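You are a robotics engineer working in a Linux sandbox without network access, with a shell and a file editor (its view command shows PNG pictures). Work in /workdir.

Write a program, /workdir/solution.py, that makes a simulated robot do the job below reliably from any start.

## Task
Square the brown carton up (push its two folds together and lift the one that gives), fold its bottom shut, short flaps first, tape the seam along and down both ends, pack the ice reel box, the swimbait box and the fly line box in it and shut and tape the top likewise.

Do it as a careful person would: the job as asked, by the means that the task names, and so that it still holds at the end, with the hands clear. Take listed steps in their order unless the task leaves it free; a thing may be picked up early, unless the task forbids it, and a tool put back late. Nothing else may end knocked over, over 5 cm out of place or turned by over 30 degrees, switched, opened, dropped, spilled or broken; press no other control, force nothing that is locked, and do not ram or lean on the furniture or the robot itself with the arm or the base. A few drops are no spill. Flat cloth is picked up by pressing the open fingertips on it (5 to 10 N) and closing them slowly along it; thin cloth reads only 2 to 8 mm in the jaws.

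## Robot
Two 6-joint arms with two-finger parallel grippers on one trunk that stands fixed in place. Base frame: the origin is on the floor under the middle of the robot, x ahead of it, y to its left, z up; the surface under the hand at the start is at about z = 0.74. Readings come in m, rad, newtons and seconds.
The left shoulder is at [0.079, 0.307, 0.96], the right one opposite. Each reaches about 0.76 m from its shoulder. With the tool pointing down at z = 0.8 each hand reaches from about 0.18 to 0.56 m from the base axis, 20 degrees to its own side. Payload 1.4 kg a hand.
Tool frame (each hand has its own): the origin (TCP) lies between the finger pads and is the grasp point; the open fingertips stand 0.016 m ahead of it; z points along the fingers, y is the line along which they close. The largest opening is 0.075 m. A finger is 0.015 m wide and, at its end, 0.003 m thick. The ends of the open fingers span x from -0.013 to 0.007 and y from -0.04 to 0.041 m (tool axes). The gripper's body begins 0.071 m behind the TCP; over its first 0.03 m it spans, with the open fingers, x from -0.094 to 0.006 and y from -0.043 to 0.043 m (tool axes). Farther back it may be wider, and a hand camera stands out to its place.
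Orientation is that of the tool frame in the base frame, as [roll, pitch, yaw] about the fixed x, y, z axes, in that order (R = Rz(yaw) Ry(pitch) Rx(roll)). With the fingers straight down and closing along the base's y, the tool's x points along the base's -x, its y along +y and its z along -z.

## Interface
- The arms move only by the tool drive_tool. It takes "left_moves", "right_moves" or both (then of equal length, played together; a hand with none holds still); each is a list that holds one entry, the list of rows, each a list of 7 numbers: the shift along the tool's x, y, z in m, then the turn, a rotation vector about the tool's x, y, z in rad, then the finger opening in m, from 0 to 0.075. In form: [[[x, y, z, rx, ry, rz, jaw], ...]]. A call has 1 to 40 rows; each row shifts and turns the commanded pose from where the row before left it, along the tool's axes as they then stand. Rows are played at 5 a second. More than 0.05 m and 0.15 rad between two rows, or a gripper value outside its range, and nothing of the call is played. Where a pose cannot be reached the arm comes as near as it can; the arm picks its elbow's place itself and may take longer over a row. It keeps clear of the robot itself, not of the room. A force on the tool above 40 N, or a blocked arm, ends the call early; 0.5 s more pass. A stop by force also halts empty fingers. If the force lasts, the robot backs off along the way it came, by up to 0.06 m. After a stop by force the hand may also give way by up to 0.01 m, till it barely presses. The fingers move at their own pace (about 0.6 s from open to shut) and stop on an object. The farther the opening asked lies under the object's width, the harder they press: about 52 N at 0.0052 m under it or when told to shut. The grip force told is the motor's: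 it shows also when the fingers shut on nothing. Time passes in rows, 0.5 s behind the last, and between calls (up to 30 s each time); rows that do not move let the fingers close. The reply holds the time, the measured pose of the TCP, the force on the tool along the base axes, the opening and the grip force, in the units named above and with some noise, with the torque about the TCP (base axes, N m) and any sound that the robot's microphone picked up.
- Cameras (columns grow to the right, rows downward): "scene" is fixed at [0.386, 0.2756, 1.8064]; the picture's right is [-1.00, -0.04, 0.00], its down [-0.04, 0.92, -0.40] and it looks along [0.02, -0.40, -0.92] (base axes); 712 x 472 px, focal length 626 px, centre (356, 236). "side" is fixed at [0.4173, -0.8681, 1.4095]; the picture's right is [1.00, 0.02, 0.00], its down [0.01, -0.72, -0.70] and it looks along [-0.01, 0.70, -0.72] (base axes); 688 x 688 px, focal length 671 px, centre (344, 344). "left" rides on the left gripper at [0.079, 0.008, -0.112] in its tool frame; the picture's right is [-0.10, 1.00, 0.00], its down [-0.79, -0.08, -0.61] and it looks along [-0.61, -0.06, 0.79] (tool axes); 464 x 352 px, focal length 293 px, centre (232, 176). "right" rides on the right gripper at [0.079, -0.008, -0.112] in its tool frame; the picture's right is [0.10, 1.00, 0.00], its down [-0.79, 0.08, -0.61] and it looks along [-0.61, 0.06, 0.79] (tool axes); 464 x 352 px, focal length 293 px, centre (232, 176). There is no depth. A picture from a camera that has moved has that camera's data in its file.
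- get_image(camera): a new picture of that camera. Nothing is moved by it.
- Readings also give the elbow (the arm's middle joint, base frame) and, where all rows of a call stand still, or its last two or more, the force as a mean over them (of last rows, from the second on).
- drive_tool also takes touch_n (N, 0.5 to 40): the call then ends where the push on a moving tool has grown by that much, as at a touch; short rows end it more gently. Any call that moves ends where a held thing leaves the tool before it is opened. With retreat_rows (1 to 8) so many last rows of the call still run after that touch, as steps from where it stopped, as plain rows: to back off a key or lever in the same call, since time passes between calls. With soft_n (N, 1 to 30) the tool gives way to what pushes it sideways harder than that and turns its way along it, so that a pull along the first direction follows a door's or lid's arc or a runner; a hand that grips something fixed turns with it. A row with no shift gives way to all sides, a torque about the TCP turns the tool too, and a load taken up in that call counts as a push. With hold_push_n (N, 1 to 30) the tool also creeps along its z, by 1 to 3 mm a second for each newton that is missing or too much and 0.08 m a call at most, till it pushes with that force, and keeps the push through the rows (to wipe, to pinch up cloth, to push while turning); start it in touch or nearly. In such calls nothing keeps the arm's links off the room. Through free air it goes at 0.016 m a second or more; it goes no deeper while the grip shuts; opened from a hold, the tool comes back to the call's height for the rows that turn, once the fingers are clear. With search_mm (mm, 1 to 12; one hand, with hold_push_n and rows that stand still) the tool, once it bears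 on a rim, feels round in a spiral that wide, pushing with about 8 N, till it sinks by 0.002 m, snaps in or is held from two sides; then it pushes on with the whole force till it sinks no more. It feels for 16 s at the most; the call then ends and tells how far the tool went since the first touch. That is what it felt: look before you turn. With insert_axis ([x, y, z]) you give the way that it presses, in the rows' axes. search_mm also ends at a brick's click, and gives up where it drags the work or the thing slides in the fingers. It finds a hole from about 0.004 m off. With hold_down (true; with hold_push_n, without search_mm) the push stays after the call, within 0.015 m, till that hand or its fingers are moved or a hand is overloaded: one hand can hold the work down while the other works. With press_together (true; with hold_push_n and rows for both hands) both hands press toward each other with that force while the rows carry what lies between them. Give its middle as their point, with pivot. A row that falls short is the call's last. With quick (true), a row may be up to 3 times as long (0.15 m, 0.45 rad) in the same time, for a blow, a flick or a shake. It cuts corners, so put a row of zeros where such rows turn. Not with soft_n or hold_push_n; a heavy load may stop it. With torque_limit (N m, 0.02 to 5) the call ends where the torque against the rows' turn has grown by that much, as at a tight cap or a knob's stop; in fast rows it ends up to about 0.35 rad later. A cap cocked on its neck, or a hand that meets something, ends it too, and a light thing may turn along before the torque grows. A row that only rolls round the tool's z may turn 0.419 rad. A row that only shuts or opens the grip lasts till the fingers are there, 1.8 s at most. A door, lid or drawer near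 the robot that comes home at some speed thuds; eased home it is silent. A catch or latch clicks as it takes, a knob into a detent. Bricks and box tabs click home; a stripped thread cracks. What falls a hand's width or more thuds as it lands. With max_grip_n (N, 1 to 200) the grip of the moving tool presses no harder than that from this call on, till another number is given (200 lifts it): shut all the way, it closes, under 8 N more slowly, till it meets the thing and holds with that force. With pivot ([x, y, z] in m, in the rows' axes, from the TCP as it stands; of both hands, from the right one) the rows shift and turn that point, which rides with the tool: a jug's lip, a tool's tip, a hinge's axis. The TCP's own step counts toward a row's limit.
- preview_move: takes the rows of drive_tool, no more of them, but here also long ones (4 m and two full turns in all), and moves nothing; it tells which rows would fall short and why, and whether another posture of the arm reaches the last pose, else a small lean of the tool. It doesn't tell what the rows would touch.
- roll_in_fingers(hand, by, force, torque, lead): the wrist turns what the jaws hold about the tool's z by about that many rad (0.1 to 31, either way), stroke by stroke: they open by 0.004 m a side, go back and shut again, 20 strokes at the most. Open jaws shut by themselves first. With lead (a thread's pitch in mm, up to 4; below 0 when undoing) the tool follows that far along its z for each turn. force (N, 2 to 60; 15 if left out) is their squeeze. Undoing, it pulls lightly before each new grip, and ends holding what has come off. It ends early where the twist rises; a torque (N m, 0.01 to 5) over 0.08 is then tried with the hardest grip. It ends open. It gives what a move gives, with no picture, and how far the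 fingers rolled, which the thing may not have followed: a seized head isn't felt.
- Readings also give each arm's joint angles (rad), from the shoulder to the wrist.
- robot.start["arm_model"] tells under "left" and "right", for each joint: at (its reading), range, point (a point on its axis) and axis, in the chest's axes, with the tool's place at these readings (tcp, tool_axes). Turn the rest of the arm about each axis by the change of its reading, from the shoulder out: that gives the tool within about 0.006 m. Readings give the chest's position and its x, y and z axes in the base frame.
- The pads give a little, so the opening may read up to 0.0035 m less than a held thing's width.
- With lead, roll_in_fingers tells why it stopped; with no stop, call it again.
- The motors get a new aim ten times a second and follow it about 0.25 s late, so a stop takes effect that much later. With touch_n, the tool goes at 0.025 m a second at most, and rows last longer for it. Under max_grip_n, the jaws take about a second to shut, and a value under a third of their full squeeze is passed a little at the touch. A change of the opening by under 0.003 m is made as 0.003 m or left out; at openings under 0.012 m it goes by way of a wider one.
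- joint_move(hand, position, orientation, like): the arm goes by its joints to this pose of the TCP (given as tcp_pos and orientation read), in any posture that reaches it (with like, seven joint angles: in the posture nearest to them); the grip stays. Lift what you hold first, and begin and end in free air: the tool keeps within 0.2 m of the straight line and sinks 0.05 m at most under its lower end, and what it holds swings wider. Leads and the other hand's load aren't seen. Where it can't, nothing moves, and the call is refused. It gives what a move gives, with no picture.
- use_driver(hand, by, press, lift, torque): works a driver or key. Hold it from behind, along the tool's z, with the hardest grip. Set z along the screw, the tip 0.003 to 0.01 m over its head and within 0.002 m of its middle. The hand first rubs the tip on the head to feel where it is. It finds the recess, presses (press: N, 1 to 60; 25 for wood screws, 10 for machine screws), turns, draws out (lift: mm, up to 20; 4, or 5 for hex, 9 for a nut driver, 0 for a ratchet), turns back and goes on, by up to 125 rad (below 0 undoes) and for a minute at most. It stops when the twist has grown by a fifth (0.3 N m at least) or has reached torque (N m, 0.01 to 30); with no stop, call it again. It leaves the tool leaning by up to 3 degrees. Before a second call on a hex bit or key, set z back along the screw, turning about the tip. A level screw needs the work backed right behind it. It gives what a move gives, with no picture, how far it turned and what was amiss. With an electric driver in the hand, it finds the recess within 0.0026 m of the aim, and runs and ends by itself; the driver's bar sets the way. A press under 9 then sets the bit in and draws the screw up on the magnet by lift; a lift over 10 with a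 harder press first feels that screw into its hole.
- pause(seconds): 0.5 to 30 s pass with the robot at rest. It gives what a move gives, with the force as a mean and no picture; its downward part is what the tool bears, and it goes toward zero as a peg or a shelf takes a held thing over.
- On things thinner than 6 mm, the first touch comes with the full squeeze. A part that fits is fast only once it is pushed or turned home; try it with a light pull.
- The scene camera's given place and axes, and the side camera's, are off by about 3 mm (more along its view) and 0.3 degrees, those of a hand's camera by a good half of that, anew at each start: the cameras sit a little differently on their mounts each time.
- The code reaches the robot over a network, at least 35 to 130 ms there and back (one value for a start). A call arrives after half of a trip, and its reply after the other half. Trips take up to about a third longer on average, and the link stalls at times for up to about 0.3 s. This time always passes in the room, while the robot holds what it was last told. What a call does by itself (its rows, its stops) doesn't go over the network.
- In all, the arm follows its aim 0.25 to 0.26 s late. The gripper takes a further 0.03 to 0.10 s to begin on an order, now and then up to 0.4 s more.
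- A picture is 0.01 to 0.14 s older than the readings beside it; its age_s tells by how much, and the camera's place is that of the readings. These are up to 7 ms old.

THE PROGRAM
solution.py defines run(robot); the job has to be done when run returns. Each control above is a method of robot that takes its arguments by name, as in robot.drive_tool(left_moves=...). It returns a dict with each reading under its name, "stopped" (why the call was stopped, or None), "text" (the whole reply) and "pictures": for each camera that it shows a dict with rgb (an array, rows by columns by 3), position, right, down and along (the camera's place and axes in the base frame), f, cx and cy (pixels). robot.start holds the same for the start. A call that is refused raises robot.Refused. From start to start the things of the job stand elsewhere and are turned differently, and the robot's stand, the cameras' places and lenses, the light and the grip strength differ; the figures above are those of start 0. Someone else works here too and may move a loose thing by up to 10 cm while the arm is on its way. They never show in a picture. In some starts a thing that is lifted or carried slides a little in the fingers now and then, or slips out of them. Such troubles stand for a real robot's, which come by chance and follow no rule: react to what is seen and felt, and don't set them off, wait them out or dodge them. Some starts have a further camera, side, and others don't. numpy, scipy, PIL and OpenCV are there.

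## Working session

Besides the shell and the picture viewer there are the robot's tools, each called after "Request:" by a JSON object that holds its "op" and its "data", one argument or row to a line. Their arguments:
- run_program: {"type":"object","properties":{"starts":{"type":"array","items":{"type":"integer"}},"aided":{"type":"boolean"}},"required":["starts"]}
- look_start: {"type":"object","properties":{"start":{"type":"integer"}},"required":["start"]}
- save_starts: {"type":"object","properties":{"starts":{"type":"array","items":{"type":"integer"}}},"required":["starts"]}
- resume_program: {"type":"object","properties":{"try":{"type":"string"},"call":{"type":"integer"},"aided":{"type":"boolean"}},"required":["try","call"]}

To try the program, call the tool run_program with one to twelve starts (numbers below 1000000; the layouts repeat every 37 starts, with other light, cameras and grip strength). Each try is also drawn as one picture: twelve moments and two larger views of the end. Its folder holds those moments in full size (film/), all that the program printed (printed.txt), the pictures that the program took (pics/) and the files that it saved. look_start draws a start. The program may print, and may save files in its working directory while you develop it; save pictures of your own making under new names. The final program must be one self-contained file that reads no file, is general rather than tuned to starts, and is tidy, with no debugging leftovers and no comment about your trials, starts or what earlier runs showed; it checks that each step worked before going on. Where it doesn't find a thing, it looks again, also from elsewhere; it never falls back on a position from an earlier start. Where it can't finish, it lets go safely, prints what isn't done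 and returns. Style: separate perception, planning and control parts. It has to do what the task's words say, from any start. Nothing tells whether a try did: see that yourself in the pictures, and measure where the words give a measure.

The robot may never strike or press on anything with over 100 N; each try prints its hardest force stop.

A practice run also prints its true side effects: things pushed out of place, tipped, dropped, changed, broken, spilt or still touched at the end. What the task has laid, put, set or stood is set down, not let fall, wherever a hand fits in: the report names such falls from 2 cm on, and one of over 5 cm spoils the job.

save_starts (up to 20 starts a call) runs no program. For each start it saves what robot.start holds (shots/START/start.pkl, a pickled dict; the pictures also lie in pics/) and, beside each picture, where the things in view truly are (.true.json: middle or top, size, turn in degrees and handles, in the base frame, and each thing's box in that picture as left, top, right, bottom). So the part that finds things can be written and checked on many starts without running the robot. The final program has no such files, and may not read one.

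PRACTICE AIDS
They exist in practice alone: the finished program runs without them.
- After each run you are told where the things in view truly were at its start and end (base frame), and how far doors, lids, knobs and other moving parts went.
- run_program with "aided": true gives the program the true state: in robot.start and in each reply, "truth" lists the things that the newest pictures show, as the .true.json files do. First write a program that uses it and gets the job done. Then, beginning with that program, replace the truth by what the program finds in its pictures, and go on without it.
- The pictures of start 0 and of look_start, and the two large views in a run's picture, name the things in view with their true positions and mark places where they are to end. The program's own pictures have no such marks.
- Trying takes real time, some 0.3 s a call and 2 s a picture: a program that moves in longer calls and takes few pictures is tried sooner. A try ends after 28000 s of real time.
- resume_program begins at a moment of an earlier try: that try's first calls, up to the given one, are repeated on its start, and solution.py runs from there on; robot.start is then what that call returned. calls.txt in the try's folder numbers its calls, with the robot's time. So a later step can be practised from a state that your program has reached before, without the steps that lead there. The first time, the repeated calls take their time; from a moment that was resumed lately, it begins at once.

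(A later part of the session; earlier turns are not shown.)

```bash
cd /workdir; cat src/70_job.py
```

```text
# ----------------------------------------------------------------------------------------------
# Control: the job, step by step
# ----------------------------------------------------------------------------------------------

class Job:
    def __init__(self, robot):
        self.scene = Scene()
        self.rig = Rig(robot, self.scene)
        self.lookout = Lookout(self.rig)
        self.squaring_place = self.squaring_worth = self.gun_home = self.taken_from = None
        self.gun_taken, self.taped, self.packed = False, False, {}

    def steps(self):
        return [("finding the things", self.survey),
                ("making room", self.make_room),
                ("laying the carton straight", self.lay_straight),
                ("squaring the carton up", self.square_up),
                ("standing the carton bottom up", self.stand_up),
                ("folding the bottom's short flaps", self.shut_shorts),
                ("folding the bottom's long flaps", self.shut_longs),
                ("taping the bottom", self.seal),
                ("turning the carton over", self.turn_over),
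                *[("packing the " + name, functools.partial(self.pack, name)) for name in PACKING],
                ("folding the top's short flaps", self.shut_shorts),
                ("folding the top's long flaps", self.shut_longs),
                ("taping the top", self.seal),
                ("putting the tape gun back", self.return_gun)]

    def achieve(self, done, act, attempts=4):
        """Act until a check is passed; after a mishap, back out and take stock before going on."""
        for attempt in range(attempts):
            try:
                if done():
                    return
                act()
            except Mishap as mishap:
                print("trying again:", mishap)
                self.recover(closely=attempt > 0 or not isinstance(mishap, Moved))
        if not done():
            raise Stuck("too many attempts have failed")

    def clear_hands(self):
        """Back out of the work, lay down what is held and draw the arms back."""
        rig = self.rig
        for _ in range(3):
            with contextlib.suppress(Mishap):
                rig.withdraw()
                for hand, (name, _) in list(rig.held.items()):
                    if name == GUN:
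                        self.lay_gun(self.taken_from)
                    else:
                        self.set_down(hand, self.taken_from)
                return rig.rest(*HANDS)

    def recover(self, closely):
        self.clear_hands()
        views, fallen = self.lookout.views(), self.rig.fallen
        with contextlib.suppress(Mishap):
            self.lookout.relocate_carton(views, closely)
            for name in [GUN, *ITEMS]:
                if name in fallen and name in ITEMS and self.lookout.sees_inside("left", name):
                    self.note_packed(name)
                elif name in fallen:
                    self.lookout.find_anew(name, views)
                elif name in self.scene.things:
                    self.lookout.locate(name, views)

    def approach(self, name, goals, opening=None):
        """Bring hands to poses near a thing and look again. Gives the small shift that the new look asks for."""
        before = self.scene.things[name].frame
        for hand, goal in goals.items():
            self.rig.travel(hand, goal, opening[hand] if isinstance(opening, dict) else opening)
        now = self.lookout.locate(name, self.lookout.views(*goals)).frame
        distance, angle = gap(before, now)
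        if distance > 0.015 or angle > 6 * DEG:
            raise Moved(f"the {name} is not where it was")
        return now @ inverse(before)

    def survey(self):
        self.lookout.survey()
        self.gun_home = self.scene.things[GUN].frame

    # Boxes

    def take(self, name, hand, grip):
        rig, box = self.rig, self.scene.things[name]
        tool = self.approach(name, {hand: shifted(box.frame @ grip, HOVER * Z)}, OPEN) @ box.frame @ grip
        rig.follow({hand: [shifted(tool, 0.03 * Z), tool]}, 0.08)
        rig.set_fingers(hand, 0, force=12, rows=6)
        if abs(rig.gap(hand) - width_in(box, grip) + 0.002) > 0.006:
            rig.set_fingers(hand, OPEN)
            raise Mishap(f"the grip has missed the {name}")
        self.taken_from = rig.hold(hand, name, grip, tool)
        rig.follow({hand: [shifted(tool, 0.025 * Z)]}, 0.08)

    def transfer(self, name, goals):
        try:
            hand, grip, goal = plan_transfer(self.scene, name, goals)
        except Mishap:
            return self.pull(name)
        self.take(name, hand, grip)
        self.set_down(hand, goal)

    def set_down(self, hand, goal):
        rig, (name, grip) = self.rig, self.rig.held[hand]
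        rig.travel(hand, shifted(goal @ grip, 0.025 * Z))
        rig.follow({hand: [shifted(goal @ grip, -0.001 * Z)]}, 0.05)
        rig.release(hand)
        rig.set_fingers(hand, OPEN)
        self.scene.put(at(self.scene.things[name], goal))
        rig.follow({hand: [shifted(goal @ grip, HOVER * Z)]})
        self.lookout.locate(name, self.lookout.views(hand))

    def pull(self, name):
        stroke, way = plan_pull(self.scene, name)
        self.rig.play(stroke.moved(self.approach(name, {stroke.hand: stroke.tools[0]}, 0)), speed=0.05)
        thing = self.scene.things[name]
        self.scene.put(at(thing, shifted(thing.frame, way)))
        self.lookout.inspect(name, [stroke.hand])

    def make_room(self):
        self.squaring_place, self.squaring_worth = plan_squaring_place(self.scene.without(*ITEMS))
        self.clear_way(0.012)

    def clear_way(self, leeway=0.025):
        """Set aside any box that lies where the carton is to go; someone may have moved one there."""
        views = self.lookout.views()
        for name in [GUN, *ITEMS]:
            self.lookout.locate(name, views)
        self.park(lambda name: intrusion(self.scene.things[name], needed_room(self.scene, self.squaring_place)) < leeway)

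    def park(self, lies_well):
        """Take the boxes that fail a test to where they are out of the way and in easy reach."""
        scene, needed = self.scene, needed_room(self.scene, self.squaring_place)
        for name in sorted(ITEMS, key=lambda name: -scene.things[name].frame[1, 3]):
            self.achieve(lambda: lies_well(name), lambda: self.transfer(name, parking_spots(scene, name, needed)))

    # The flat carton

    def lay_straight(self):
        def lies_straight():
            place, enough = self.scene.carton.place(), min(0.15, 0.7 * self.squaring_worth)
            distance, angle = gap(place, self.squaring_place)
            return (distance < 0.012 and angle < 3 * DEG or squaring_worths(self.scene, place[None])[0] > enough
                    and stand_up_worth(self.scene, place) > enough)

        self.achieve(lies_straight, lambda: self.slide(lying(self.squaring_place, FLAT)), attempts=7)

    def slide(self, goal):
        strokes, reached = plan_slide(self.scene, goal)
        shift = self.approach(CARTON, {stroke.hand: stroke.tools[0] for stroke in strokes}, 0)
        self.rig.play(*[stroke.moved(shift) for stroke in strokes], speed=0.06)
        self.scene.put(at(self.scene.carton, shift @ reached))
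        self.lookout.locate(CARTON, self.lookout.views(*HANDS))

    def square_up(self):
        self.clear_way()
        self.achieve(lambda: abs(self.scene.carton.lean) < 20 * DEG, self.square, attempts=5)

    def square(self):
        if self.scene.carton.is_flat():
            self.lay_straight()
        rig, carton = self.rig, self.scene.carton
        squaring = Squaring(carton.place(), carton.lean + SHUT)
        self.approach(CARTON, squaring.beside(0.035), {"left": 0, "right": OPEN})
        squaring.place = self.scene.carton.place()
        rig.follow({hand: [squaring.beside(0.015)[hand], tool] for hand, tool in squaring.beside(-0.006).items()}, 0.05)
        squaring.levels = {hand: np.clip(apply(rig.at(hand), point)[2] - TABLE, -0.006, 0.004)
                           for hand, point in (("left", TIP), ("right", PAD_EDGE))}
        rig.play(*squaring.lift(), speed=0.05)
        rig.follow({"right": [squaring.steady()]}, 0.04)
        rig.follow({"left": [squaring.prop(0.014, 0.01), squaring.prop(0.13, 0.13)]})
        rig.follow({"right": squaring.overbend()}, 0.04)
        rig.pause(8)
        rig.follow({"right": squaring.release()}, 0.06)
        squared, *others = opening_stages(squaring.place)
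        self.scene.put(squared)
        self.lookout.inspect(CARTON, HANDS, *others)

    # Moving the carton

    def stand_up(self):
        self.clear_way()
        self.achieve(lambda: self.scene.carton.stands(), lambda: self.tip(taping_places(self.scene)), attempts=6)

    def turn_over(self):
        self.clear_way()
        with contextlib.suppress(Stuck):
            self.park(functools.partial(is_handy, self.scene))
        self.scene.put(self.scene.carton.other_end())
        self.taped = False
        self.achieve(lambda: self.scene.carton.stands(), lambda: self.tip(packing_places(self.scene)), attempts=8)

    def tip(self, places):
        """Take the carton a quarter turn nearer to standing at one of these places, or to where that can be done."""
        scene = self.scene
        if scene.carton.frame[2, 2] < -0.7:
            self.squeeze_carry(*self.plan_at(rolling_places(scene), plan_lay_down, 0.025, 8 * DEG))
        elif planned_worth(plan_stand_up, scene, places) > 2 * LEAST:
            self.pinch_carry(*plan_stand_up(scene, places)[1:])
        elif scene.carton.lower.min() > FOLDED:
            self.bring_to(lying_places(scene), 0.01, 4 * DEG)
        else:
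            self.squeeze_carry(*plan_lay_down(scene)[1:])

    def clasp(self, clasp, shift):
        self.rig.follow({clasp.hand: shift @ clasp.tools}, 0.06)
        self.rig.set_fingers(clasp.hand, clasp.shut, clasp.force, rows=5)
        if self.rig.gap(clasp.hand) < BOARD / 3:
            raise Mishap("the grip has missed the flap")

    def unclasp(self, clasp):
        self.rig.set_fingers(clasp.hand, min(max(clasp.opening, self.rig.gap(clasp.hand) + 0.02), OPEN), rows=3)

    def pinch_carry(self, hand, grip, hover, way):
        rig, carton = self.rig, self.scene.carton
        rig.make_way(hand, way @ grip)
        clasp = Clasp(hand, [carton.frame @ hover, carton.frame @ grip])
        self.clasp(clasp, self.approach(CARTON, {hand: clasp.tools[0]}, clasp.opening))
        rig.follow({hand: way[:-1] @ grip}, 0.08, 0.45)
        rig.follow({hand: way[-1:] @ grip}, 0.04)
        self.unclasp(clasp)
        self.scene.put(at(carton, way[-1]))
        rig.follow({hand: [way[-1] @ hover]})
        self.lookout.inspect(CARTON)

    def bring_to(self, places, distance=0.018, angle=6 * DEG):
        """Slide the standing carton to one of the first of these poses: by a free flap, or else by two walls."""
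        scene, goals = self.scene, self.scene.carton.resting(places[:12])

        def is_there():
            scene.put(scene.carton.like(goals[0]))
            distances, angles = gap(scene.carton.frame, goals)
            return np.any((distances < distance) & (angles < angle))

        def slide():
            try:
                plan = plan_pinch(scene, goals)[1:]
            except Mishap:
                return self.slide(goals[0])
            self.pinch_carry(*plan)

        with contextlib.suppress(Stuck):
            self.achieve(is_there, slide, attempts=3)

    def plan_at(self, places, planner, *tolerances):
        """Plan work on the carton at the first of some places; if the arms are cramped there, at the best of the others."""
        self.bring_to(places, *tolerances)
        if planned_worth(planner, self.scene) < 1.5 * LEAST:
            self.bring_to(best_place(self.scene, places, planner)[None], 0.008, 3 * DEG)
        return planner(self.scene)[1:]

    def squeeze_carry(self, strokes, goal):
        shift = self.approach(CARTON, {stroke.hand: stroke.tools[0] for stroke in strokes}, OPEN)
        self.rig.play(*[stroke.moved(shift) for stroke in strokes], speed=0.05, spin=0.3)
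        unmoved = self.scene.carton
        self.scene.put(at(unmoved, shift @ goal))
        self.lookout.inspect(CARTON, HANDS, unmoved)

    # Flaps

    def shut_shorts(self):
        def is_square():
            return abs(self.scene.carton.lean) < 4 * DEG + 0.2 * self.scene.carton.upper[:2].max()

        self.achieve(is_square, self.tuck)
        for index in SHORTS:
            self.achieve(lambda: self.scene.carton.upper[index] > FOLDED, lambda: self.fold(index))
            self.achieve(lambda: self.scene.carton.upper[index] > 82 * DEG, lambda: self.crease(index))

    def shut_longs(self):
        for index in LONGS:
            self.achieve(lambda: self.scene.carton.upper[index] > 35 * DEG, lambda: self.fold(index))

    def tuck(self):
        rig, (clasps, ways) = self.rig, self.plan_at(taping_places(self.scene), plan_tuck)
        shift = self.approach(CARTON, {clasp.hand: clasp.tools[0] for clasp in clasps}, PINCH_OPENING)
        for clasp in clasps:
            self.clasp(clasp, shift)
        rig.follow({hand: shift @ way[:-3] for hand, way in ways.items()}, 0.04, 0.3)
        rig.pause(4)
        rig.follow({hand: shift @ way[-3:-1] for hand, way in ways.items()}, 0.04, 0.3)
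        for clasp in clasps:
            self.unclasp(clasp)
        rig.follow({hand: shift @ way[-1:] for hand, way in ways.items()}, 0.06)
        self.scene.put(self.scene.carton.changed(lean=0.3 * self.scene.carton.lean))
        self.lookout.inspect_flaps(clasps[0].hand, [0], SPRINGS_TO * TUCK)

    def fold(self, index):
        strokes, comes, leaves = self.plan_at(taping_places(self.scene), functools.partial(plan_fold, index=index))
        shift, back = self.approach(CARTON, comes, 0), int(SPRINGS_TO * len(strokes[0].tools))
        self.rig.play(*[stroke.moved(shift) for stroke in strokes], speed=0.04, spin=0.4)
        self.rig.pause(4)
        self.rig.follow({stroke.hand: shift @ [*stroke.tools[:back - 1:-1], leaves[stroke.hand]] for stroke in strokes}, 0.06)
        self.lookout.inspect_flaps(strokes[0].hand, [index], SPRINGS_TO * BENDS[index])

    def crease(self, index):
        """Folded card springs back, so a short flap is pinched far down against its wall for a while."""
        clasp, = self.plan_at(taping_places(self.scene), functools.partial(plan_straddle, index=index))
        shift = self.approach(CARTON, {clasp.hand: clasp.tools[0]}, clasp.opening)
        self.clasp(clasp, shift)
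        self.rig.pause(9)
        self.unclasp(clasp)
        self.rig.follow({clasp.hand: shift @ clasp.tools[::-1]}, 0.08)
        self.lookout.inspect_flaps(clasp.hand, [index], SHUT)

    # The tape gun

    def take_gun(self, grip):
        rig, gun = self.rig, self.scene.things[GUN]
        tool = self.approach(GUN, {"right": shifted(gun.frame @ grip, GUN_HOVER * Z)}, GUN_OPENING) @ gun.frame @ grip
        rig.follow({"right": [shifted(tool, 0.03 * Z), tool]}, 0.08, still=1)
        rig.set_fingers("right", 0, rows=5)
        if abs(rig.gap("right") - width_in(gun, grip)) > 0.004:
            rig.set_fingers("right", GUN_OPENING)
            raise Mishap("the grip has missed the " + GUN)
        self.taken_from = rig.hold("right", GUN, grip, tool)
        if not self.gun_taken:
            self.gun_home, self.gun_taken = self.taken_from, True
        rig.follow({"right": [tool, shifted(tool, 0.03 * Z)]}, 0.06)

    def lay_gun(self, goal):
        rig, tool = self.rig, goal @ self.rig.held["right"][1]
        rig.travel("right", shifted(tool, 0.03 * Z))
        rig.follow({"right": [tool]}, 0.04)
        rig.release("right")
        rig.follow({"right": [tool]}, 0.04)
        rig.set_fingers("right", GUN_OPENING)
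        self.scene.put(at(self.scene.things[GUN], goal))
        rig.follow({"right": [shifted(tool, GUN_HOVER * Z)]})
        if goal[2, 2] > 0.99:
            self.lookout.locate(GUN, self.lookout.views("right"))

    def shift_gun(self, goals):
        """Lay the gun down at one of these poses; one that has fallen is first drawn into reach and righted."""
        fallen_over = quarters_over(self.scene.things[GUN].frame) != 0
        try:
            grip, goal = plan_gun_shift(self.scene, righting_poses(self.scene) if fallen_over else goals)
        except NoWay:
            return self.pull(GUN)
        self.take_gun(grip)
        self.lay_gun(goal)
        if fallen_over:
            self.rig.rest("right")
            self.lookout.find_anew(GUN, [self.lookout.look_over("right", *goal[:2, 3])] + self.lookout.views())

    def fetch_gun(self, grip):
        """The grip for taping is mostly out of reach, so the gun is first laid down turned."""
        scene = self.scene
        self.achieve(lambda: gun_worth(scene, scene.things[GUN].frame, grip)[0] > 2 * LEAST,
                     lambda: self.shift_gun(gun_stands(scene, self.gun_home, grip)), attempts=7)
        self.take_gun(grip)

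    def return_gun(self):
        def is_home():
            distance, angle = gap(self.scene.things[GUN].frame, self.gun_home)
            return distance < 0.03 and angle < 18 * DEG and GUN not in self.rig.fallen

        self.achieve(is_home, lambda: self.shift_gun(gun_spots(self.scene, around(self.gun_home, 0.016, 12 * DEG), 0.003)[::5]),
                     attempts=7)
        self.rig.rest(*HANDS)

    # Taping

    def seal(self):
        self.achieve(lambda: self.taped and self.lookout.inspect_tape(), self.tape, attempts=5)

    def tape(self):
        self.shut_longs()
        rig, (taping,) = self.rig, self.plan_at(taping_places(self.scene), plan_taping)
        self.fetch_gun(taping.grip)
        rig.travel("right", shifted(taping.stroke("start").tools[0], 0.04 * Z))
        taping = Taping(self.scene, [self.lookout.inspect_load("right", from_aside=True)])
        rig.follow({"right": taping.stroke("start").tools[:1]}, 0.06)
        self.begin_strip(taping)
        self.end_strip(taping)
        self.taped = True
        self.lay_gun(self.taken_from)

    def roll_on(self, *strokes, **manner):
        """Lay tape, which must be heard to come off the roll before it is heard to part. Gives how often it rips."""
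        self.rig.heard.clear()
        self.rig.play(*strokes, **manner)
        sounds = [sound for sound in self.rig.heard if sound in ("rip", "snap")]
        if sounds[:1] != ["rip"]:
            raise Mishap("the tape has parted" if sounds else "the tape has not taken hold")
        return sounds.count("rip")

    def begin_strip(self, taping):
        """The left hand shuts the long flaps and holds them till the tape is up one end and over the corner."""
        rig = self.rig
        self.approach(CARTON, {"left": taping.pressed(0, [OVER_FLAPS], [0]).tools[0]}, OPEN)
        for opening, height, push in ((OPEN, 0.04, 0), (0.06, 0.028, 5), (0.04, 0.013, 10), (HOLD_OPENING, 0, HOLD_PUSHES[0])):
            rig.openings["left"] = opening
            rig.play(taping.pressed(0, [height], [push]), speed=0.04, still=1)
        if taping.left_over_top(0, rig.at("left")) > 0.01:
            raise Mishap("the long flaps do not shut")
        self.scene.put(self.scene.carton.folded(range(4), SHUT))
        if self.lookout.read_flaps(self.lookout.views("left"), LONGS) < 60 * DEG:
            raise Mishap("a long flap has slipped past the fingers")
        leaving = taping.pressed(0, [0, OVER_FLAPS], [0, 0])
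        self.roll_on(taping.stroke("start"), speed=0.035, still=2)
        self.lookout.glance(CARTON, self.lookout.views("left"))
        self.roll_on(taping.stroke("corner"), speed=0.035)
        rig.play(leaving, speed=0.08)
        self.lookout.glance(CARTON, self.lookout.views("left"))
        rig.rest("left")

    def end_strip(self, taping):
        rig = self.rig
        self.roll_on(taping.stroke("seam"), speed=0.04)
        rig.travel("left", taping.pressed(1, [OVER_TOP], [0]).tools[0], HOLD_OPENING)
        self.lookout.glance(CARTON, self.lookout.views("left"))
        rig.play(taping.pressed(1, [0, 0], [0, HOLD_PUSHES[1]]), speed=0.05)
        if self.roll_on(*taping.backed("end"), speed=0.03) < 2:
            rig.play(*taping.backed("again"), speed=0.03)
        rig.play(*taping.backed("cut"), speed=0.03, spin=0.25)
        rig.play(taping.pressed(1, [0, OVER_TOP], [0, 0]), speed=0.08)
        rig.rest("left")

    # Packing

    def pack(self, name):
        self.achieve(lambda: name in self.packed, lambda: self.put_in(name), attempts=6)

    def put_in(self, name):
        rig, scene = self.rig, self.scene
        level = FLOOR + (max(self.packed.values()) if len(self.packed) == 2 else 0)
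        try:
            hand, grip, way = self.plan_at(packing_places(scene), functools.partial(plan_packing, name=name, level=level),
                                           0.025, 10 * DEG)
        except NoWay:
            return self.transfer(name, packing_stands(scene, name, level))
        self.take(name, hand, grip)
        self.approach(CARTON, {hand: way[0] @ grip})
        grip = self.lookout.inspect_load(hand)
        tools = plan_packing(scene, name, level, (hand, grip))[3] @ grip
        rig.travel(hand, tools[0])
        try:
            rig.follow({hand: tools[1:3]}, 0.06)
            if rig.follow({hand: tools[3:]}, 0.03, touch_n=10) and rig.at(hand)[2, 3] > tools[-1, 2, 3] + 0.008:
                raise Mishap("the hand has caught on the carton")
            rig.release(hand)
            rig.set_fingers(hand, rig.gap(hand) + 0.008)
        finally:
            rig.follow({hand: [tool for tool in tools[::-1] if tool[2, 3] > rig.at(hand)[2, 3]] or tools[:1]}, 0.08)
        if not self.lookout.sees_inside(hand, name):
            rig.fallen.add(name)
            raise Mishap(f"the {name} is not in the carton")
        self.note_packed(name)

    def note_packed(self, name):
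        box = self.scene.things.pop(name)
        self.rig.fallen.discard(name)
        self.packed[name] = 2 * box.solids[0].half[np.abs(box.frame[2, :3]).argmax()]


def run(robot):
    job = Job(robot)
    steps = job.steps()
    for index, (_, step) in enumerate(steps):
        try:
            step()
        except (Stuck, Mishap) as trouble:
            print(f"Giving up: {trouble}. Not done:", ", ".join(name for name, _ in steps[index:]) + ".")
            with contextlib.suppress(Stuck):
                job.clear_hands()
            return
    print("The carton is packed and taped shut.")
```

```bash
cd /workdir; cat src/60_rig.py src/62_lookout.py
```

```text
# ----------------------------------------------------------------------------------------------
# Control: the arms
# ----------------------------------------------------------------------------------------------

ROW_TIME, MOST_ROWS = 0.2, 40


def thinned(start, path, shift, turn):
    """Few of a way's poses, with about this shift or turn between them."""
    poses = np.array([start, *path])
    distance, angle = gap(poses[:-1], poses[1:])
    cost = np.append(0, np.cumsum(np.maximum(np.maximum(distance / shift, angle / turn), 1e-6)))
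    places = np.interp(np.linspace(0, cost[-1], int(np.ceil(1.05 * cost[-1])) + 1)[1:], cost, np.arange(len(poses)))
    return [between(poses[k], poses[k + 1], place - k)
            for place, k in zip(places, np.minimum(places.astype(int), len(poses) - 2))]


class Rig:
    """The robot, driven by the true poses of its hands."""

    def __init__(self, robot, scene):
        self.robot, self.scene, self.reading = robot, scene, robot.start
        self.calibration = Calibration(robot.start)
        self.sent = {hand: read_pose(robot.start, hand) for hand in HANDS}
        self.openings = dict.fromkeys(HANDS, OPEN)
        self.held, self.fallen, self.heard = {}, set(), []
        eyes = [picture["position"] for camera, picture in robot.start["pictures"].items() if camera not in HANDS]
        self.rests = {hand: plan_rest(hand, eyes) for hand in HANDS}

    def at(self, hand):
        return self.calibration.true(hand, read_pose(self.reading, hand))

    def gap(self, hand):
        return self.reading[hand + "_finger_gap"]

    def force(self, hand):
        return np.array(self.reading[hand + "_contact_force"])

    def load(self, hand):
        if hand in self.held:
            name, grip = self.held[hand]
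            return self.scene.things[name].load(grip)

    def balls(self, hand):
        return arm_balls(hand, self.at(hand), self.gap(hand), self.load(hand))

    def view(self, camera, picture=None):
        picture = picture or self.robot.get_image(camera=camera)["pictures"][camera]
        return View(camera, picture, self.calibration, [arm_balls(h, self.at(h), self.gap(h)) for h in HANDS])

    def bearing(self, hand, tools):
        """The poses to aim at, so that a heavy load does not pull the hand down from these."""
        name, grip = self.held.get(hand, (None, None))
        return pressing(hand, tools, GUN_WEIGHT * Z, apply(inverse(grip), GUN_WEIGHT_POINT)) if name == GUN else tools

    def follow(self, paths, speed=0.1, spin=0.6, still=0, **options):
        """Move hands together through equally many poses each. Gives whether a wanted touch has ended the move."""
        aims = {hand: np.concatenate([[self.sent[hand]], self.calibration.read(hand, self.bearing(hand, np.array(path)))])
                for hand, path in paths.items()}
        distance, angle = np.max([gap(path[:-1], path[1:]) for path in aims.values()], axis=0)
        counts = np.ceil(np.maximum(distance / speed, angle / spin) / ROW_TIME - 0.02).astype(int)
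        steps = [(k, (n + 1) / count) for k, count in enumerate(counts) for n in range(count)]
        steps += [(len(counts) - 1, 1)] * max(still, not steps)
        for first in range(0, len(steps), MOST_ROWS):
            moves = {}
            for hand, path in aims.items():
                rows = []
                for k, share in steps[first:first + MOST_ROWS]:
                    aim = between(path[k], path[k + 1], share)
                    step, self.sent[hand] = inverse(self.sent[hand]) @ aim, aim
                    rows.append([float(value) for value in (*step[:3, 3], *rotvec_of(step), self.openings[hand])])
                moves[hand + "_moves"] = [rows]
            trouble = self.call(self.robot.drive_tool, **moves, **options)
            if trouble:
                self.sent.update({hand: read_pose(self.reading, hand) for hand in paths})
                if "touch_n" in options and "as was asked" in trouble:
                    return True
                raise Mishap(trouble)
        return False

    def call(self, control, **arguments):
        """Gives what has cut the call short, if anything."""
        try:
            self.reading = control(**arguments)
        except self.robot.Refused as refusal:
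            return "refused: " + str(refusal)
        lines, trouble = self.reading["text"].split("\n"), self.reading["stopped"]
        self.heard += [sound for line in lines if line.startswith("heard") for sound in re.findall(r"\w+", line)]
        if trouble:
            self.sent = {hand: read_pose(self.reading, hand) for hand in HANDS}
        for hand, (name, grip) in list(self.held.items()):
            thing, frame = self.scene.things[name], self.at(hand) @ inverse(grip)
            if self.gap(hand) < 0.012 or f"({hand} hand): the held thing left" in str(trouble):
                self.fallen.add(self.release(hand))
                frame, trouble = thing.resting(frame), f"the {name} has slipped out of the fingers"
            self.scene.put(at(thing, frame))
        return trouble or next((line for line in lines if "out of reach" in line), None)

    def hold(self, hand, name, grip, tool):
        """Note that a hand has taken a thing with its tool at a pose, and give the pose at which the thing lay."""
        self.held[hand] = name, grip
        self.fallen.discard(name)
        return tool @ inverse(grip)

    def release(self, hand):
        """Note that a hand carries its load no longer, and give the load's name."""
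        return self.held.pop(hand)[0]

    def play(self, *strokes, **manner):
        return self.follow({stroke.hand: stroke.aims() for stroke in strokes}, **manner)

    def pause(self, seconds):
        if trouble := self.call(self.robot.pause, seconds=seconds):
            raise Mishap(trouble)

    def set_fingers(self, hand, opening, force=200, rows=4):
        self.openings[hand] = opening
        trouble = self.call(self.robot.drive_tool, max_grip_n=force,
                            **{hand + "_moves": [[[0.0] * 6 + [float(opening)]] * rows]})
        if trouble and "left the tool" not in trouble:
            raise Mishap(trouble)

    def rooms(self, hand, opening):
        """The clearances of an arm from each thing, the table and the robot, as a function of its tool's poses."""
        load, other = self.load(hand), self.balls(OTHER[hand])
        scene = self.scene.without(*[name for name, _ in self.held.values()])
        groups = [scene.blocks(*set(scene.things) - {name}) for name in scene.things] + [[TABLE_BLOCK]]
        groups += [scene.carton.blocks()] if CARTON in scene.things else []

        def rooms(tools):
            balls = arm_balls(hand, tools, opening, load)
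            return np.stack([*(clearance(balls, group) for group in groups), own_room(balls), spacing(balls, other) - 0.03], -1)

        return rooms

    def travel(self, hand, goal, opening=None):
        """Take a hand through free air to a pose; the other arm makes way if it has to."""
        opening = self.openings[hand] if opening is None else opening
        self.make_way(hand, [goal])
        rooms = self.rooms(hand, self.gap(hand) if hand in self.held else max(opening, self.gap(hand)))
        path = free_path(hand, self.at(hand), goal, rooms)
        if path is None:
            raise Mishap(f"the {hand} arm finds no free way")
        self.openings[hand] = opening
        speed, spin = (0.16, 0.55) if hand in self.held else (0.24, 0.72)
        self.follow({hand: thinned(self.at(hand), path, speed * ROW_TIME, spin * ROW_TIME)}, speed, spin, still=1)
        distance, angle = gap(self.sent[hand], read_pose(self.reading, hand))
        if distance > 0.02 and hand not in self.held:
            raise Mishap(f"something holds the {hand} hand back")
        if (distance > 0.004 or angle > 2 * DEG) and hand not in self.held:
            self.sent[hand] = read_pose(self.reading, hand)
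            self.follow({hand: [goal]}, still=1)

    def make_way(self, hand, tools):
        """Draw the other arm back if it is idle and near any of these poses."""
        other = OTHER[hand]
        near = spacing(arm_balls(hand, np.array(tools), OPEN, self.load(hand)), self.balls(other)).min() < 0.06
        if near and other not in self.held and not self.resting(other):
            self.rest(other)

    def resting(self, hand):
        return gap(self.at(hand), self.rests[hand])[0] < 0.03

    def rest(self, *hands):
        for hand in hands:
            if not self.resting(hand):
                self.travel(hand, self.rests[hand])

    def withdraw(self):
        """Stop pressing with both hands at once, and back each out of whatever it has stopped in."""
        self.follow({hand: [self.at(hand)] for hand in HANDS}, 0.06)
        scene = self.scene.without(*[name for name, _ in self.held.values()])
        for hand in HANDS:
            if hand not in self.held and self.reading[hand + "_gripper_force"] > 2 and self.gap(hand) > BOARD / 3:
                self.set_fingers(hand, min(self.gap(hand) + 0.025, OPEN))
        for hand in sorted(HANDS, key=lambda hand: hand not in self.held):
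            if self.rooms(hand, self.gap(hand))(self.at(hand)).min() < 0.02:
                way = plan_withdrawal(scene, hand, self.at(hand), self.gap(hand), self.balls(OTHER[hand]), self.load(hand))
                self.follow({hand: [way]}, 0.06)


# ----------------------------------------------------------------------------------------------
# Control: taking pictures and keeping the scene up to date
# ----------------------------------------------------------------------------------------------

SEARCH_SPOTS = (("right", 0.43, -0.5), ("left", 0.45, 0.2), ("left", 0.62, 0.1), ("right", 0.45, -0.2),
                ("left", 0.3, 0.1), ("right", 0.3, -0.45), ("left", 0.45, 0.38), ("right", 0.55, -0.62),
                ("right", 0.65, -0.2))
SURE, FAIR, FEW_POINTS, BARE, STAYS_SHUT = 0.7, 0.35, 25, 0.05, 66 * DEG


class Lookout:
    def __init__(self, rig):
        self.rig, self.scene = rig, rig.scene
        self.fixed = [camera for camera in rig.calibration.cameras if camera not in HANDS]

    def views(self, *hands):
        """New pictures from the fixed cameras and from these hands where they are."""
        return [self.rig.view(camera) for camera in self.fixed + list(hands)]

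    def look(self, hand, points, **wishes):
        """Take a hand's camera to where it sees the points."""
        rig = self.rig
        rig.travel(hand, plan_look(self.scene, hand, rig.calibration.mounts[hand], rig.at(hand), rig.balls(OTHER[hand]),
                                   points, **wishes))
        return rig.view(hand)

    def look_over(self, hand, x, y):
        return self.look(hand, np.column_stack(grid(x + vec(-0.12, 0, 0.12), y + vec(-0.13, 0, 0.13), [TABLE])),
                         distance=0.4)

    def survey(self):
        """Calibrate hands and cameras on the flat carton, and find everything."""
        rig, scene = self.rig, self.scene
        scene.put(at(Thing(LEAFLET, {}, [Block(pose((0.8, -0.1, 0.88)), (0.56, 1.0, 0.3))]), pose()))
        views = [rig.view(camera, picture) for camera, picture in rig.reading["pictures"].items()]
        rig.rest(*HANDS)
        views += self.views()
        flat = Carton(frame=lying(upright(TABLE * Z, -SHUT), FLAT))
        for spots in np.array_split(np.arange(len(SEARCH_SPOTS)), 4):
            views += [self.look_over(*SEARCH_SPOTS[k]) for k in spots[:2]]
            rough = [view for view in views if view.camera not in HANDS]
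            fits = [refined(rough, guess, TRUNK) for guess in guesses(views, flat, [flat.frame[:3, :3]])]
            scene.put(best_fit(fits).thing)
            for hand in HANDS:
                rig.rest(OTHER[hand])
                earlier = []
                for _ in range(5):
                    views.append(self.look(hand, scene.carton.hull().rim(0, 0.13), unlike=earlier, distance=0.36))
                    earlier.append(rig.at(hand))
            rig.rest(*HANDS)
            if rig.calibration.fit(views, scene.carton, TRUNK + PLINTHS).share > FAIR:
                break
        else:
            raise Stuck(f"the {CARTON} is nowhere to be seen")
        scene.put(right_way_round(views, scene.carton))
        scene.table = find_table(views)
        del scene.things[LEAFLET]
        for thing in [leaflet(), tape_gun(), *map(item, ITEMS)]:
            scene.put(self.search([thing], [np.eye(3)], views))

    def search(self, shapes, attitudes, views):
        """Find a thing anywhere; where these views don't show it, look from elsewhere."""
        name = shapes[0].name
        for hand, x, y in [(None, 0, 0), ("neither", 0, 0), *SEARCH_SPOTS]:
            if hand == "neither":
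                self.rig.rest(*HANDS)
                views = [view for view in views if view.camera in HANDS] + self.views()
            elif hand in self.rig.held:
                continue
            elif hand:
                views = views + [self.look_over(hand, x, y)]
            fit = best_fit(find(views, shape, attitudes, self.scene.hiding(name)) for shape in shapes)
            if fit.hits >= FEW_POINTS and fit.share >= FAIR * (0.6 if name == LEAFLET else 1):
                return fit.thing
        raise Stuck(f"the {name} is nowhere to be seen")

    def glance(self, name, views, *other_shapes):
        """Correct a thing's pose by these views. Gives False if they show that it is gone."""
        shapes, hiding = [self.scene.things[name], *other_shapes], self.scene.hiding(name)
        fit = best_fit(refined(views, shape, hiding) for shape in shapes)
        if fit.shown < FEW_POINTS:
            return True
        if fit.share < SURE:
            fit = best_fit([fit] + [find(views, shape, [shape.frame[:3, :3]], hiding) for shape in shapes])
        if fit.share < SURE and name in ITEMS:
            tipped = find(views, fit.thing, resting_attitudes(fit.thing), hiding)
            fit = tipped if tipped.share > max(SURE, fit.share + 0.15) and tipped.hits > fit.hits else fit
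        if fit.share >= FAIR:
            self.scene.put(nearest_twin(fit.thing, shapes[0].frame))
        return fit.share >= FAIR

    def locate(self, name, views, *other_shapes):
        """Correct a thing's pose by these views, or find it anew if it is not there."""
        if not self.glance(name, views, *other_shapes):
            self.find_anew(name, views, *other_shapes)
        return self.scene.things[name]

    def find_anew(self, name, views, *other_shapes):
        thing = self.scene.things[name]
        self.scene.put(nearest_twin(self.search([thing, *other_shapes], resting_attitudes(thing), views), thing.frame))

    def inspect(self, name, hands=None, *other_shapes):
        """Locate a thing with a hand's camera brought to look at it."""
        shapes = (self.scene.things[name], *other_shapes) if other_shapes else ()
        self.glance(name, self.views(), *other_shapes)
        thing = self.scene.things[name]
        points = apply(thing.frame, thing.corners())
        hands = hands or [max(set(HANDS) - set(self.rig.held), key=lambda hand: SIDE[hand] * points[:, 1].mean())]
        return self.locate(name, [self.look(hand, points) for hand in hands] + self.views(), *shapes)

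    def inspect_load(self, hand, from_aside=False):
        """Find out how a thing sits in a hand's fingers; from aside, the other hand's camera sees how it is tilted."""
        rig, (name, _), other = self.rig, self.rig.held[hand], OTHER[hand]
        thing, tool, aside = self.scene.things[name], rig.at(hand), []
        if from_aside:
            aside = [self.look(other, apply(thing.frame, thing.solids[0].corners()), distance=0.28,
                               facing=tool[:3, 1] * np.sign(tool[:3, 1] @ (ARM_BASE[other] - tool[:3, 3])))]
            aside[0].doubt = 0.02
        fit = refined(aside + self.views(hand), thing, self.scene.hiding(name), NARROWING, tool)
        if fit.share < (FAIR + SURE) / 2:
            raise Mishap(f"the {name} has shifted in the fingers")
        self.scene.put(fit.thing)
        rig.held[hand] = name, inverse(fit.thing.frame) @ tool
        return rig.held[hand][1]

    def inspect_flaps(self, hand, flaps=(), angle=0):
        """Locate the standing carton and read its upper flaps, of which this hand may have folded some to an angle."""
        scene, before = self.scene, self.scene.carton.upper
        self.glance(CARTON, self.views(hand), scene.carton.folded(flaps, angle))
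        scene.put(scene.carton.changed(upper=before))
        frame = scene.carton.rightward().frame
        points = apply(frame, np.column_stack(grid((-0.11, 0, 0.11), (-0.07, 0.07), [LID])))
        views = [self.look(eye, points, facing=unit(Z - 0.7 * SIDE[eye] * frame[:3, 0]), distance=0.27)
                 for eye in (hand, OTHER[hand]) if eye not in self.rig.held] + self.views()
        carton = self.locate(CARTON, views, scene.carton.folded(flaps, angle))
        open_to_view = SHORTS + LONGS if carton.upper[list(LONGS)].max() < 20 * DEG else LONGS
        self.read_flaps(views, flaps, [index for index in open_to_view if index not in flaps])

    def read_flaps(self, views, flaps, untouched=()):
        """Read the angles of some upper flaps, and check those of untouched ones. Gives the least of the former."""
        carton, hiding = self.scene.carton, self.scene.hiding(CARTON)
        for index in (*flaps, *untouched):
            carton = with_flap_read(views, carton, index, hiding, 7.0 if index in untouched else 2.0)
        self.scene.put(refined(views, carton, hiding, NARROWING[2:]).thing)
        return self.scene.carton.upper[list(flaps)].min(initial=np.pi)

    def relocate_carton(self, views, closely):
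        """Find the carton after a move that was cut short; one that lies may have opened or fallen flat."""
        carton = self.scene.carton
        unfolded = not carton.stands() and max(*carton.upper, *carton.lower) < 20 * DEG
        carton = self.locate(CARTON, views, *(opening_stages(carton.place()) if unfolded else ()))
        if closely and carton.stands():
            self.inspect_flaps("right")
        elif closely:
            self.inspect(CARTON)

    def sees_inside(self, hand, name):
        """Whether a box shows within the open carton, from where the hand is or else from right above."""
        carton, (colour, _) = self.scene.carton, ITEMS[name]
        if not carton.stands() or carton.lower.min() < 80 * DEG:
            return False
        points = apply(carton.frame, np.column_stack(grid(np.arange(-9, 10) / 100, np.arange(-6, 7) / 100, [0])))

        def shows(view):
            view.chroma -= TINT_IN_CARTON
            return np.sum(view.clear_to(points, carton.blocks()) & (sample(view.like(colour), view.project(points)) > 0.5)) > 8

        return shows(self.rig.view(hand)) or any(
            shows(self.look(hand, points[::7], facing=unit(Z + 0.3 * carton.frame[:3, :3] @ side))) for side in SIDES)

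    def inspect_tape(self):
        """Whether the long flaps stay shut, and tape lies along the seam and down both ends."""
        self.rig.rest(*HANDS)
        carton, views = self.scene.carton, self.views()
        for hand, end in (("right", X), ("left", -X)):
            points = apply(carton.frame, [ON_END * end + LID * Z, ON_END * end - 0.01 * Z, LID * Z])
            views.append(self.look(hand, points, facing=carton.frame[:3, :3] @ unit(end + 0.2 * Z), distance=0.26))
        self.locate(CARTON, views)
        if self.read_flaps(views, LONGS) < STAYS_SHUT:
            self.inspect_flaps("right", LONGS, SHUT)
        if self.scene.carton.upper[list(LONGS)].min() < STAYS_SHUT:
            return False
        self.scene.put(self.scene.carton.folded(range(4), SHUT))
        return not np.any(tape_contrasts(views, self.scene.carton) < BARE)
```

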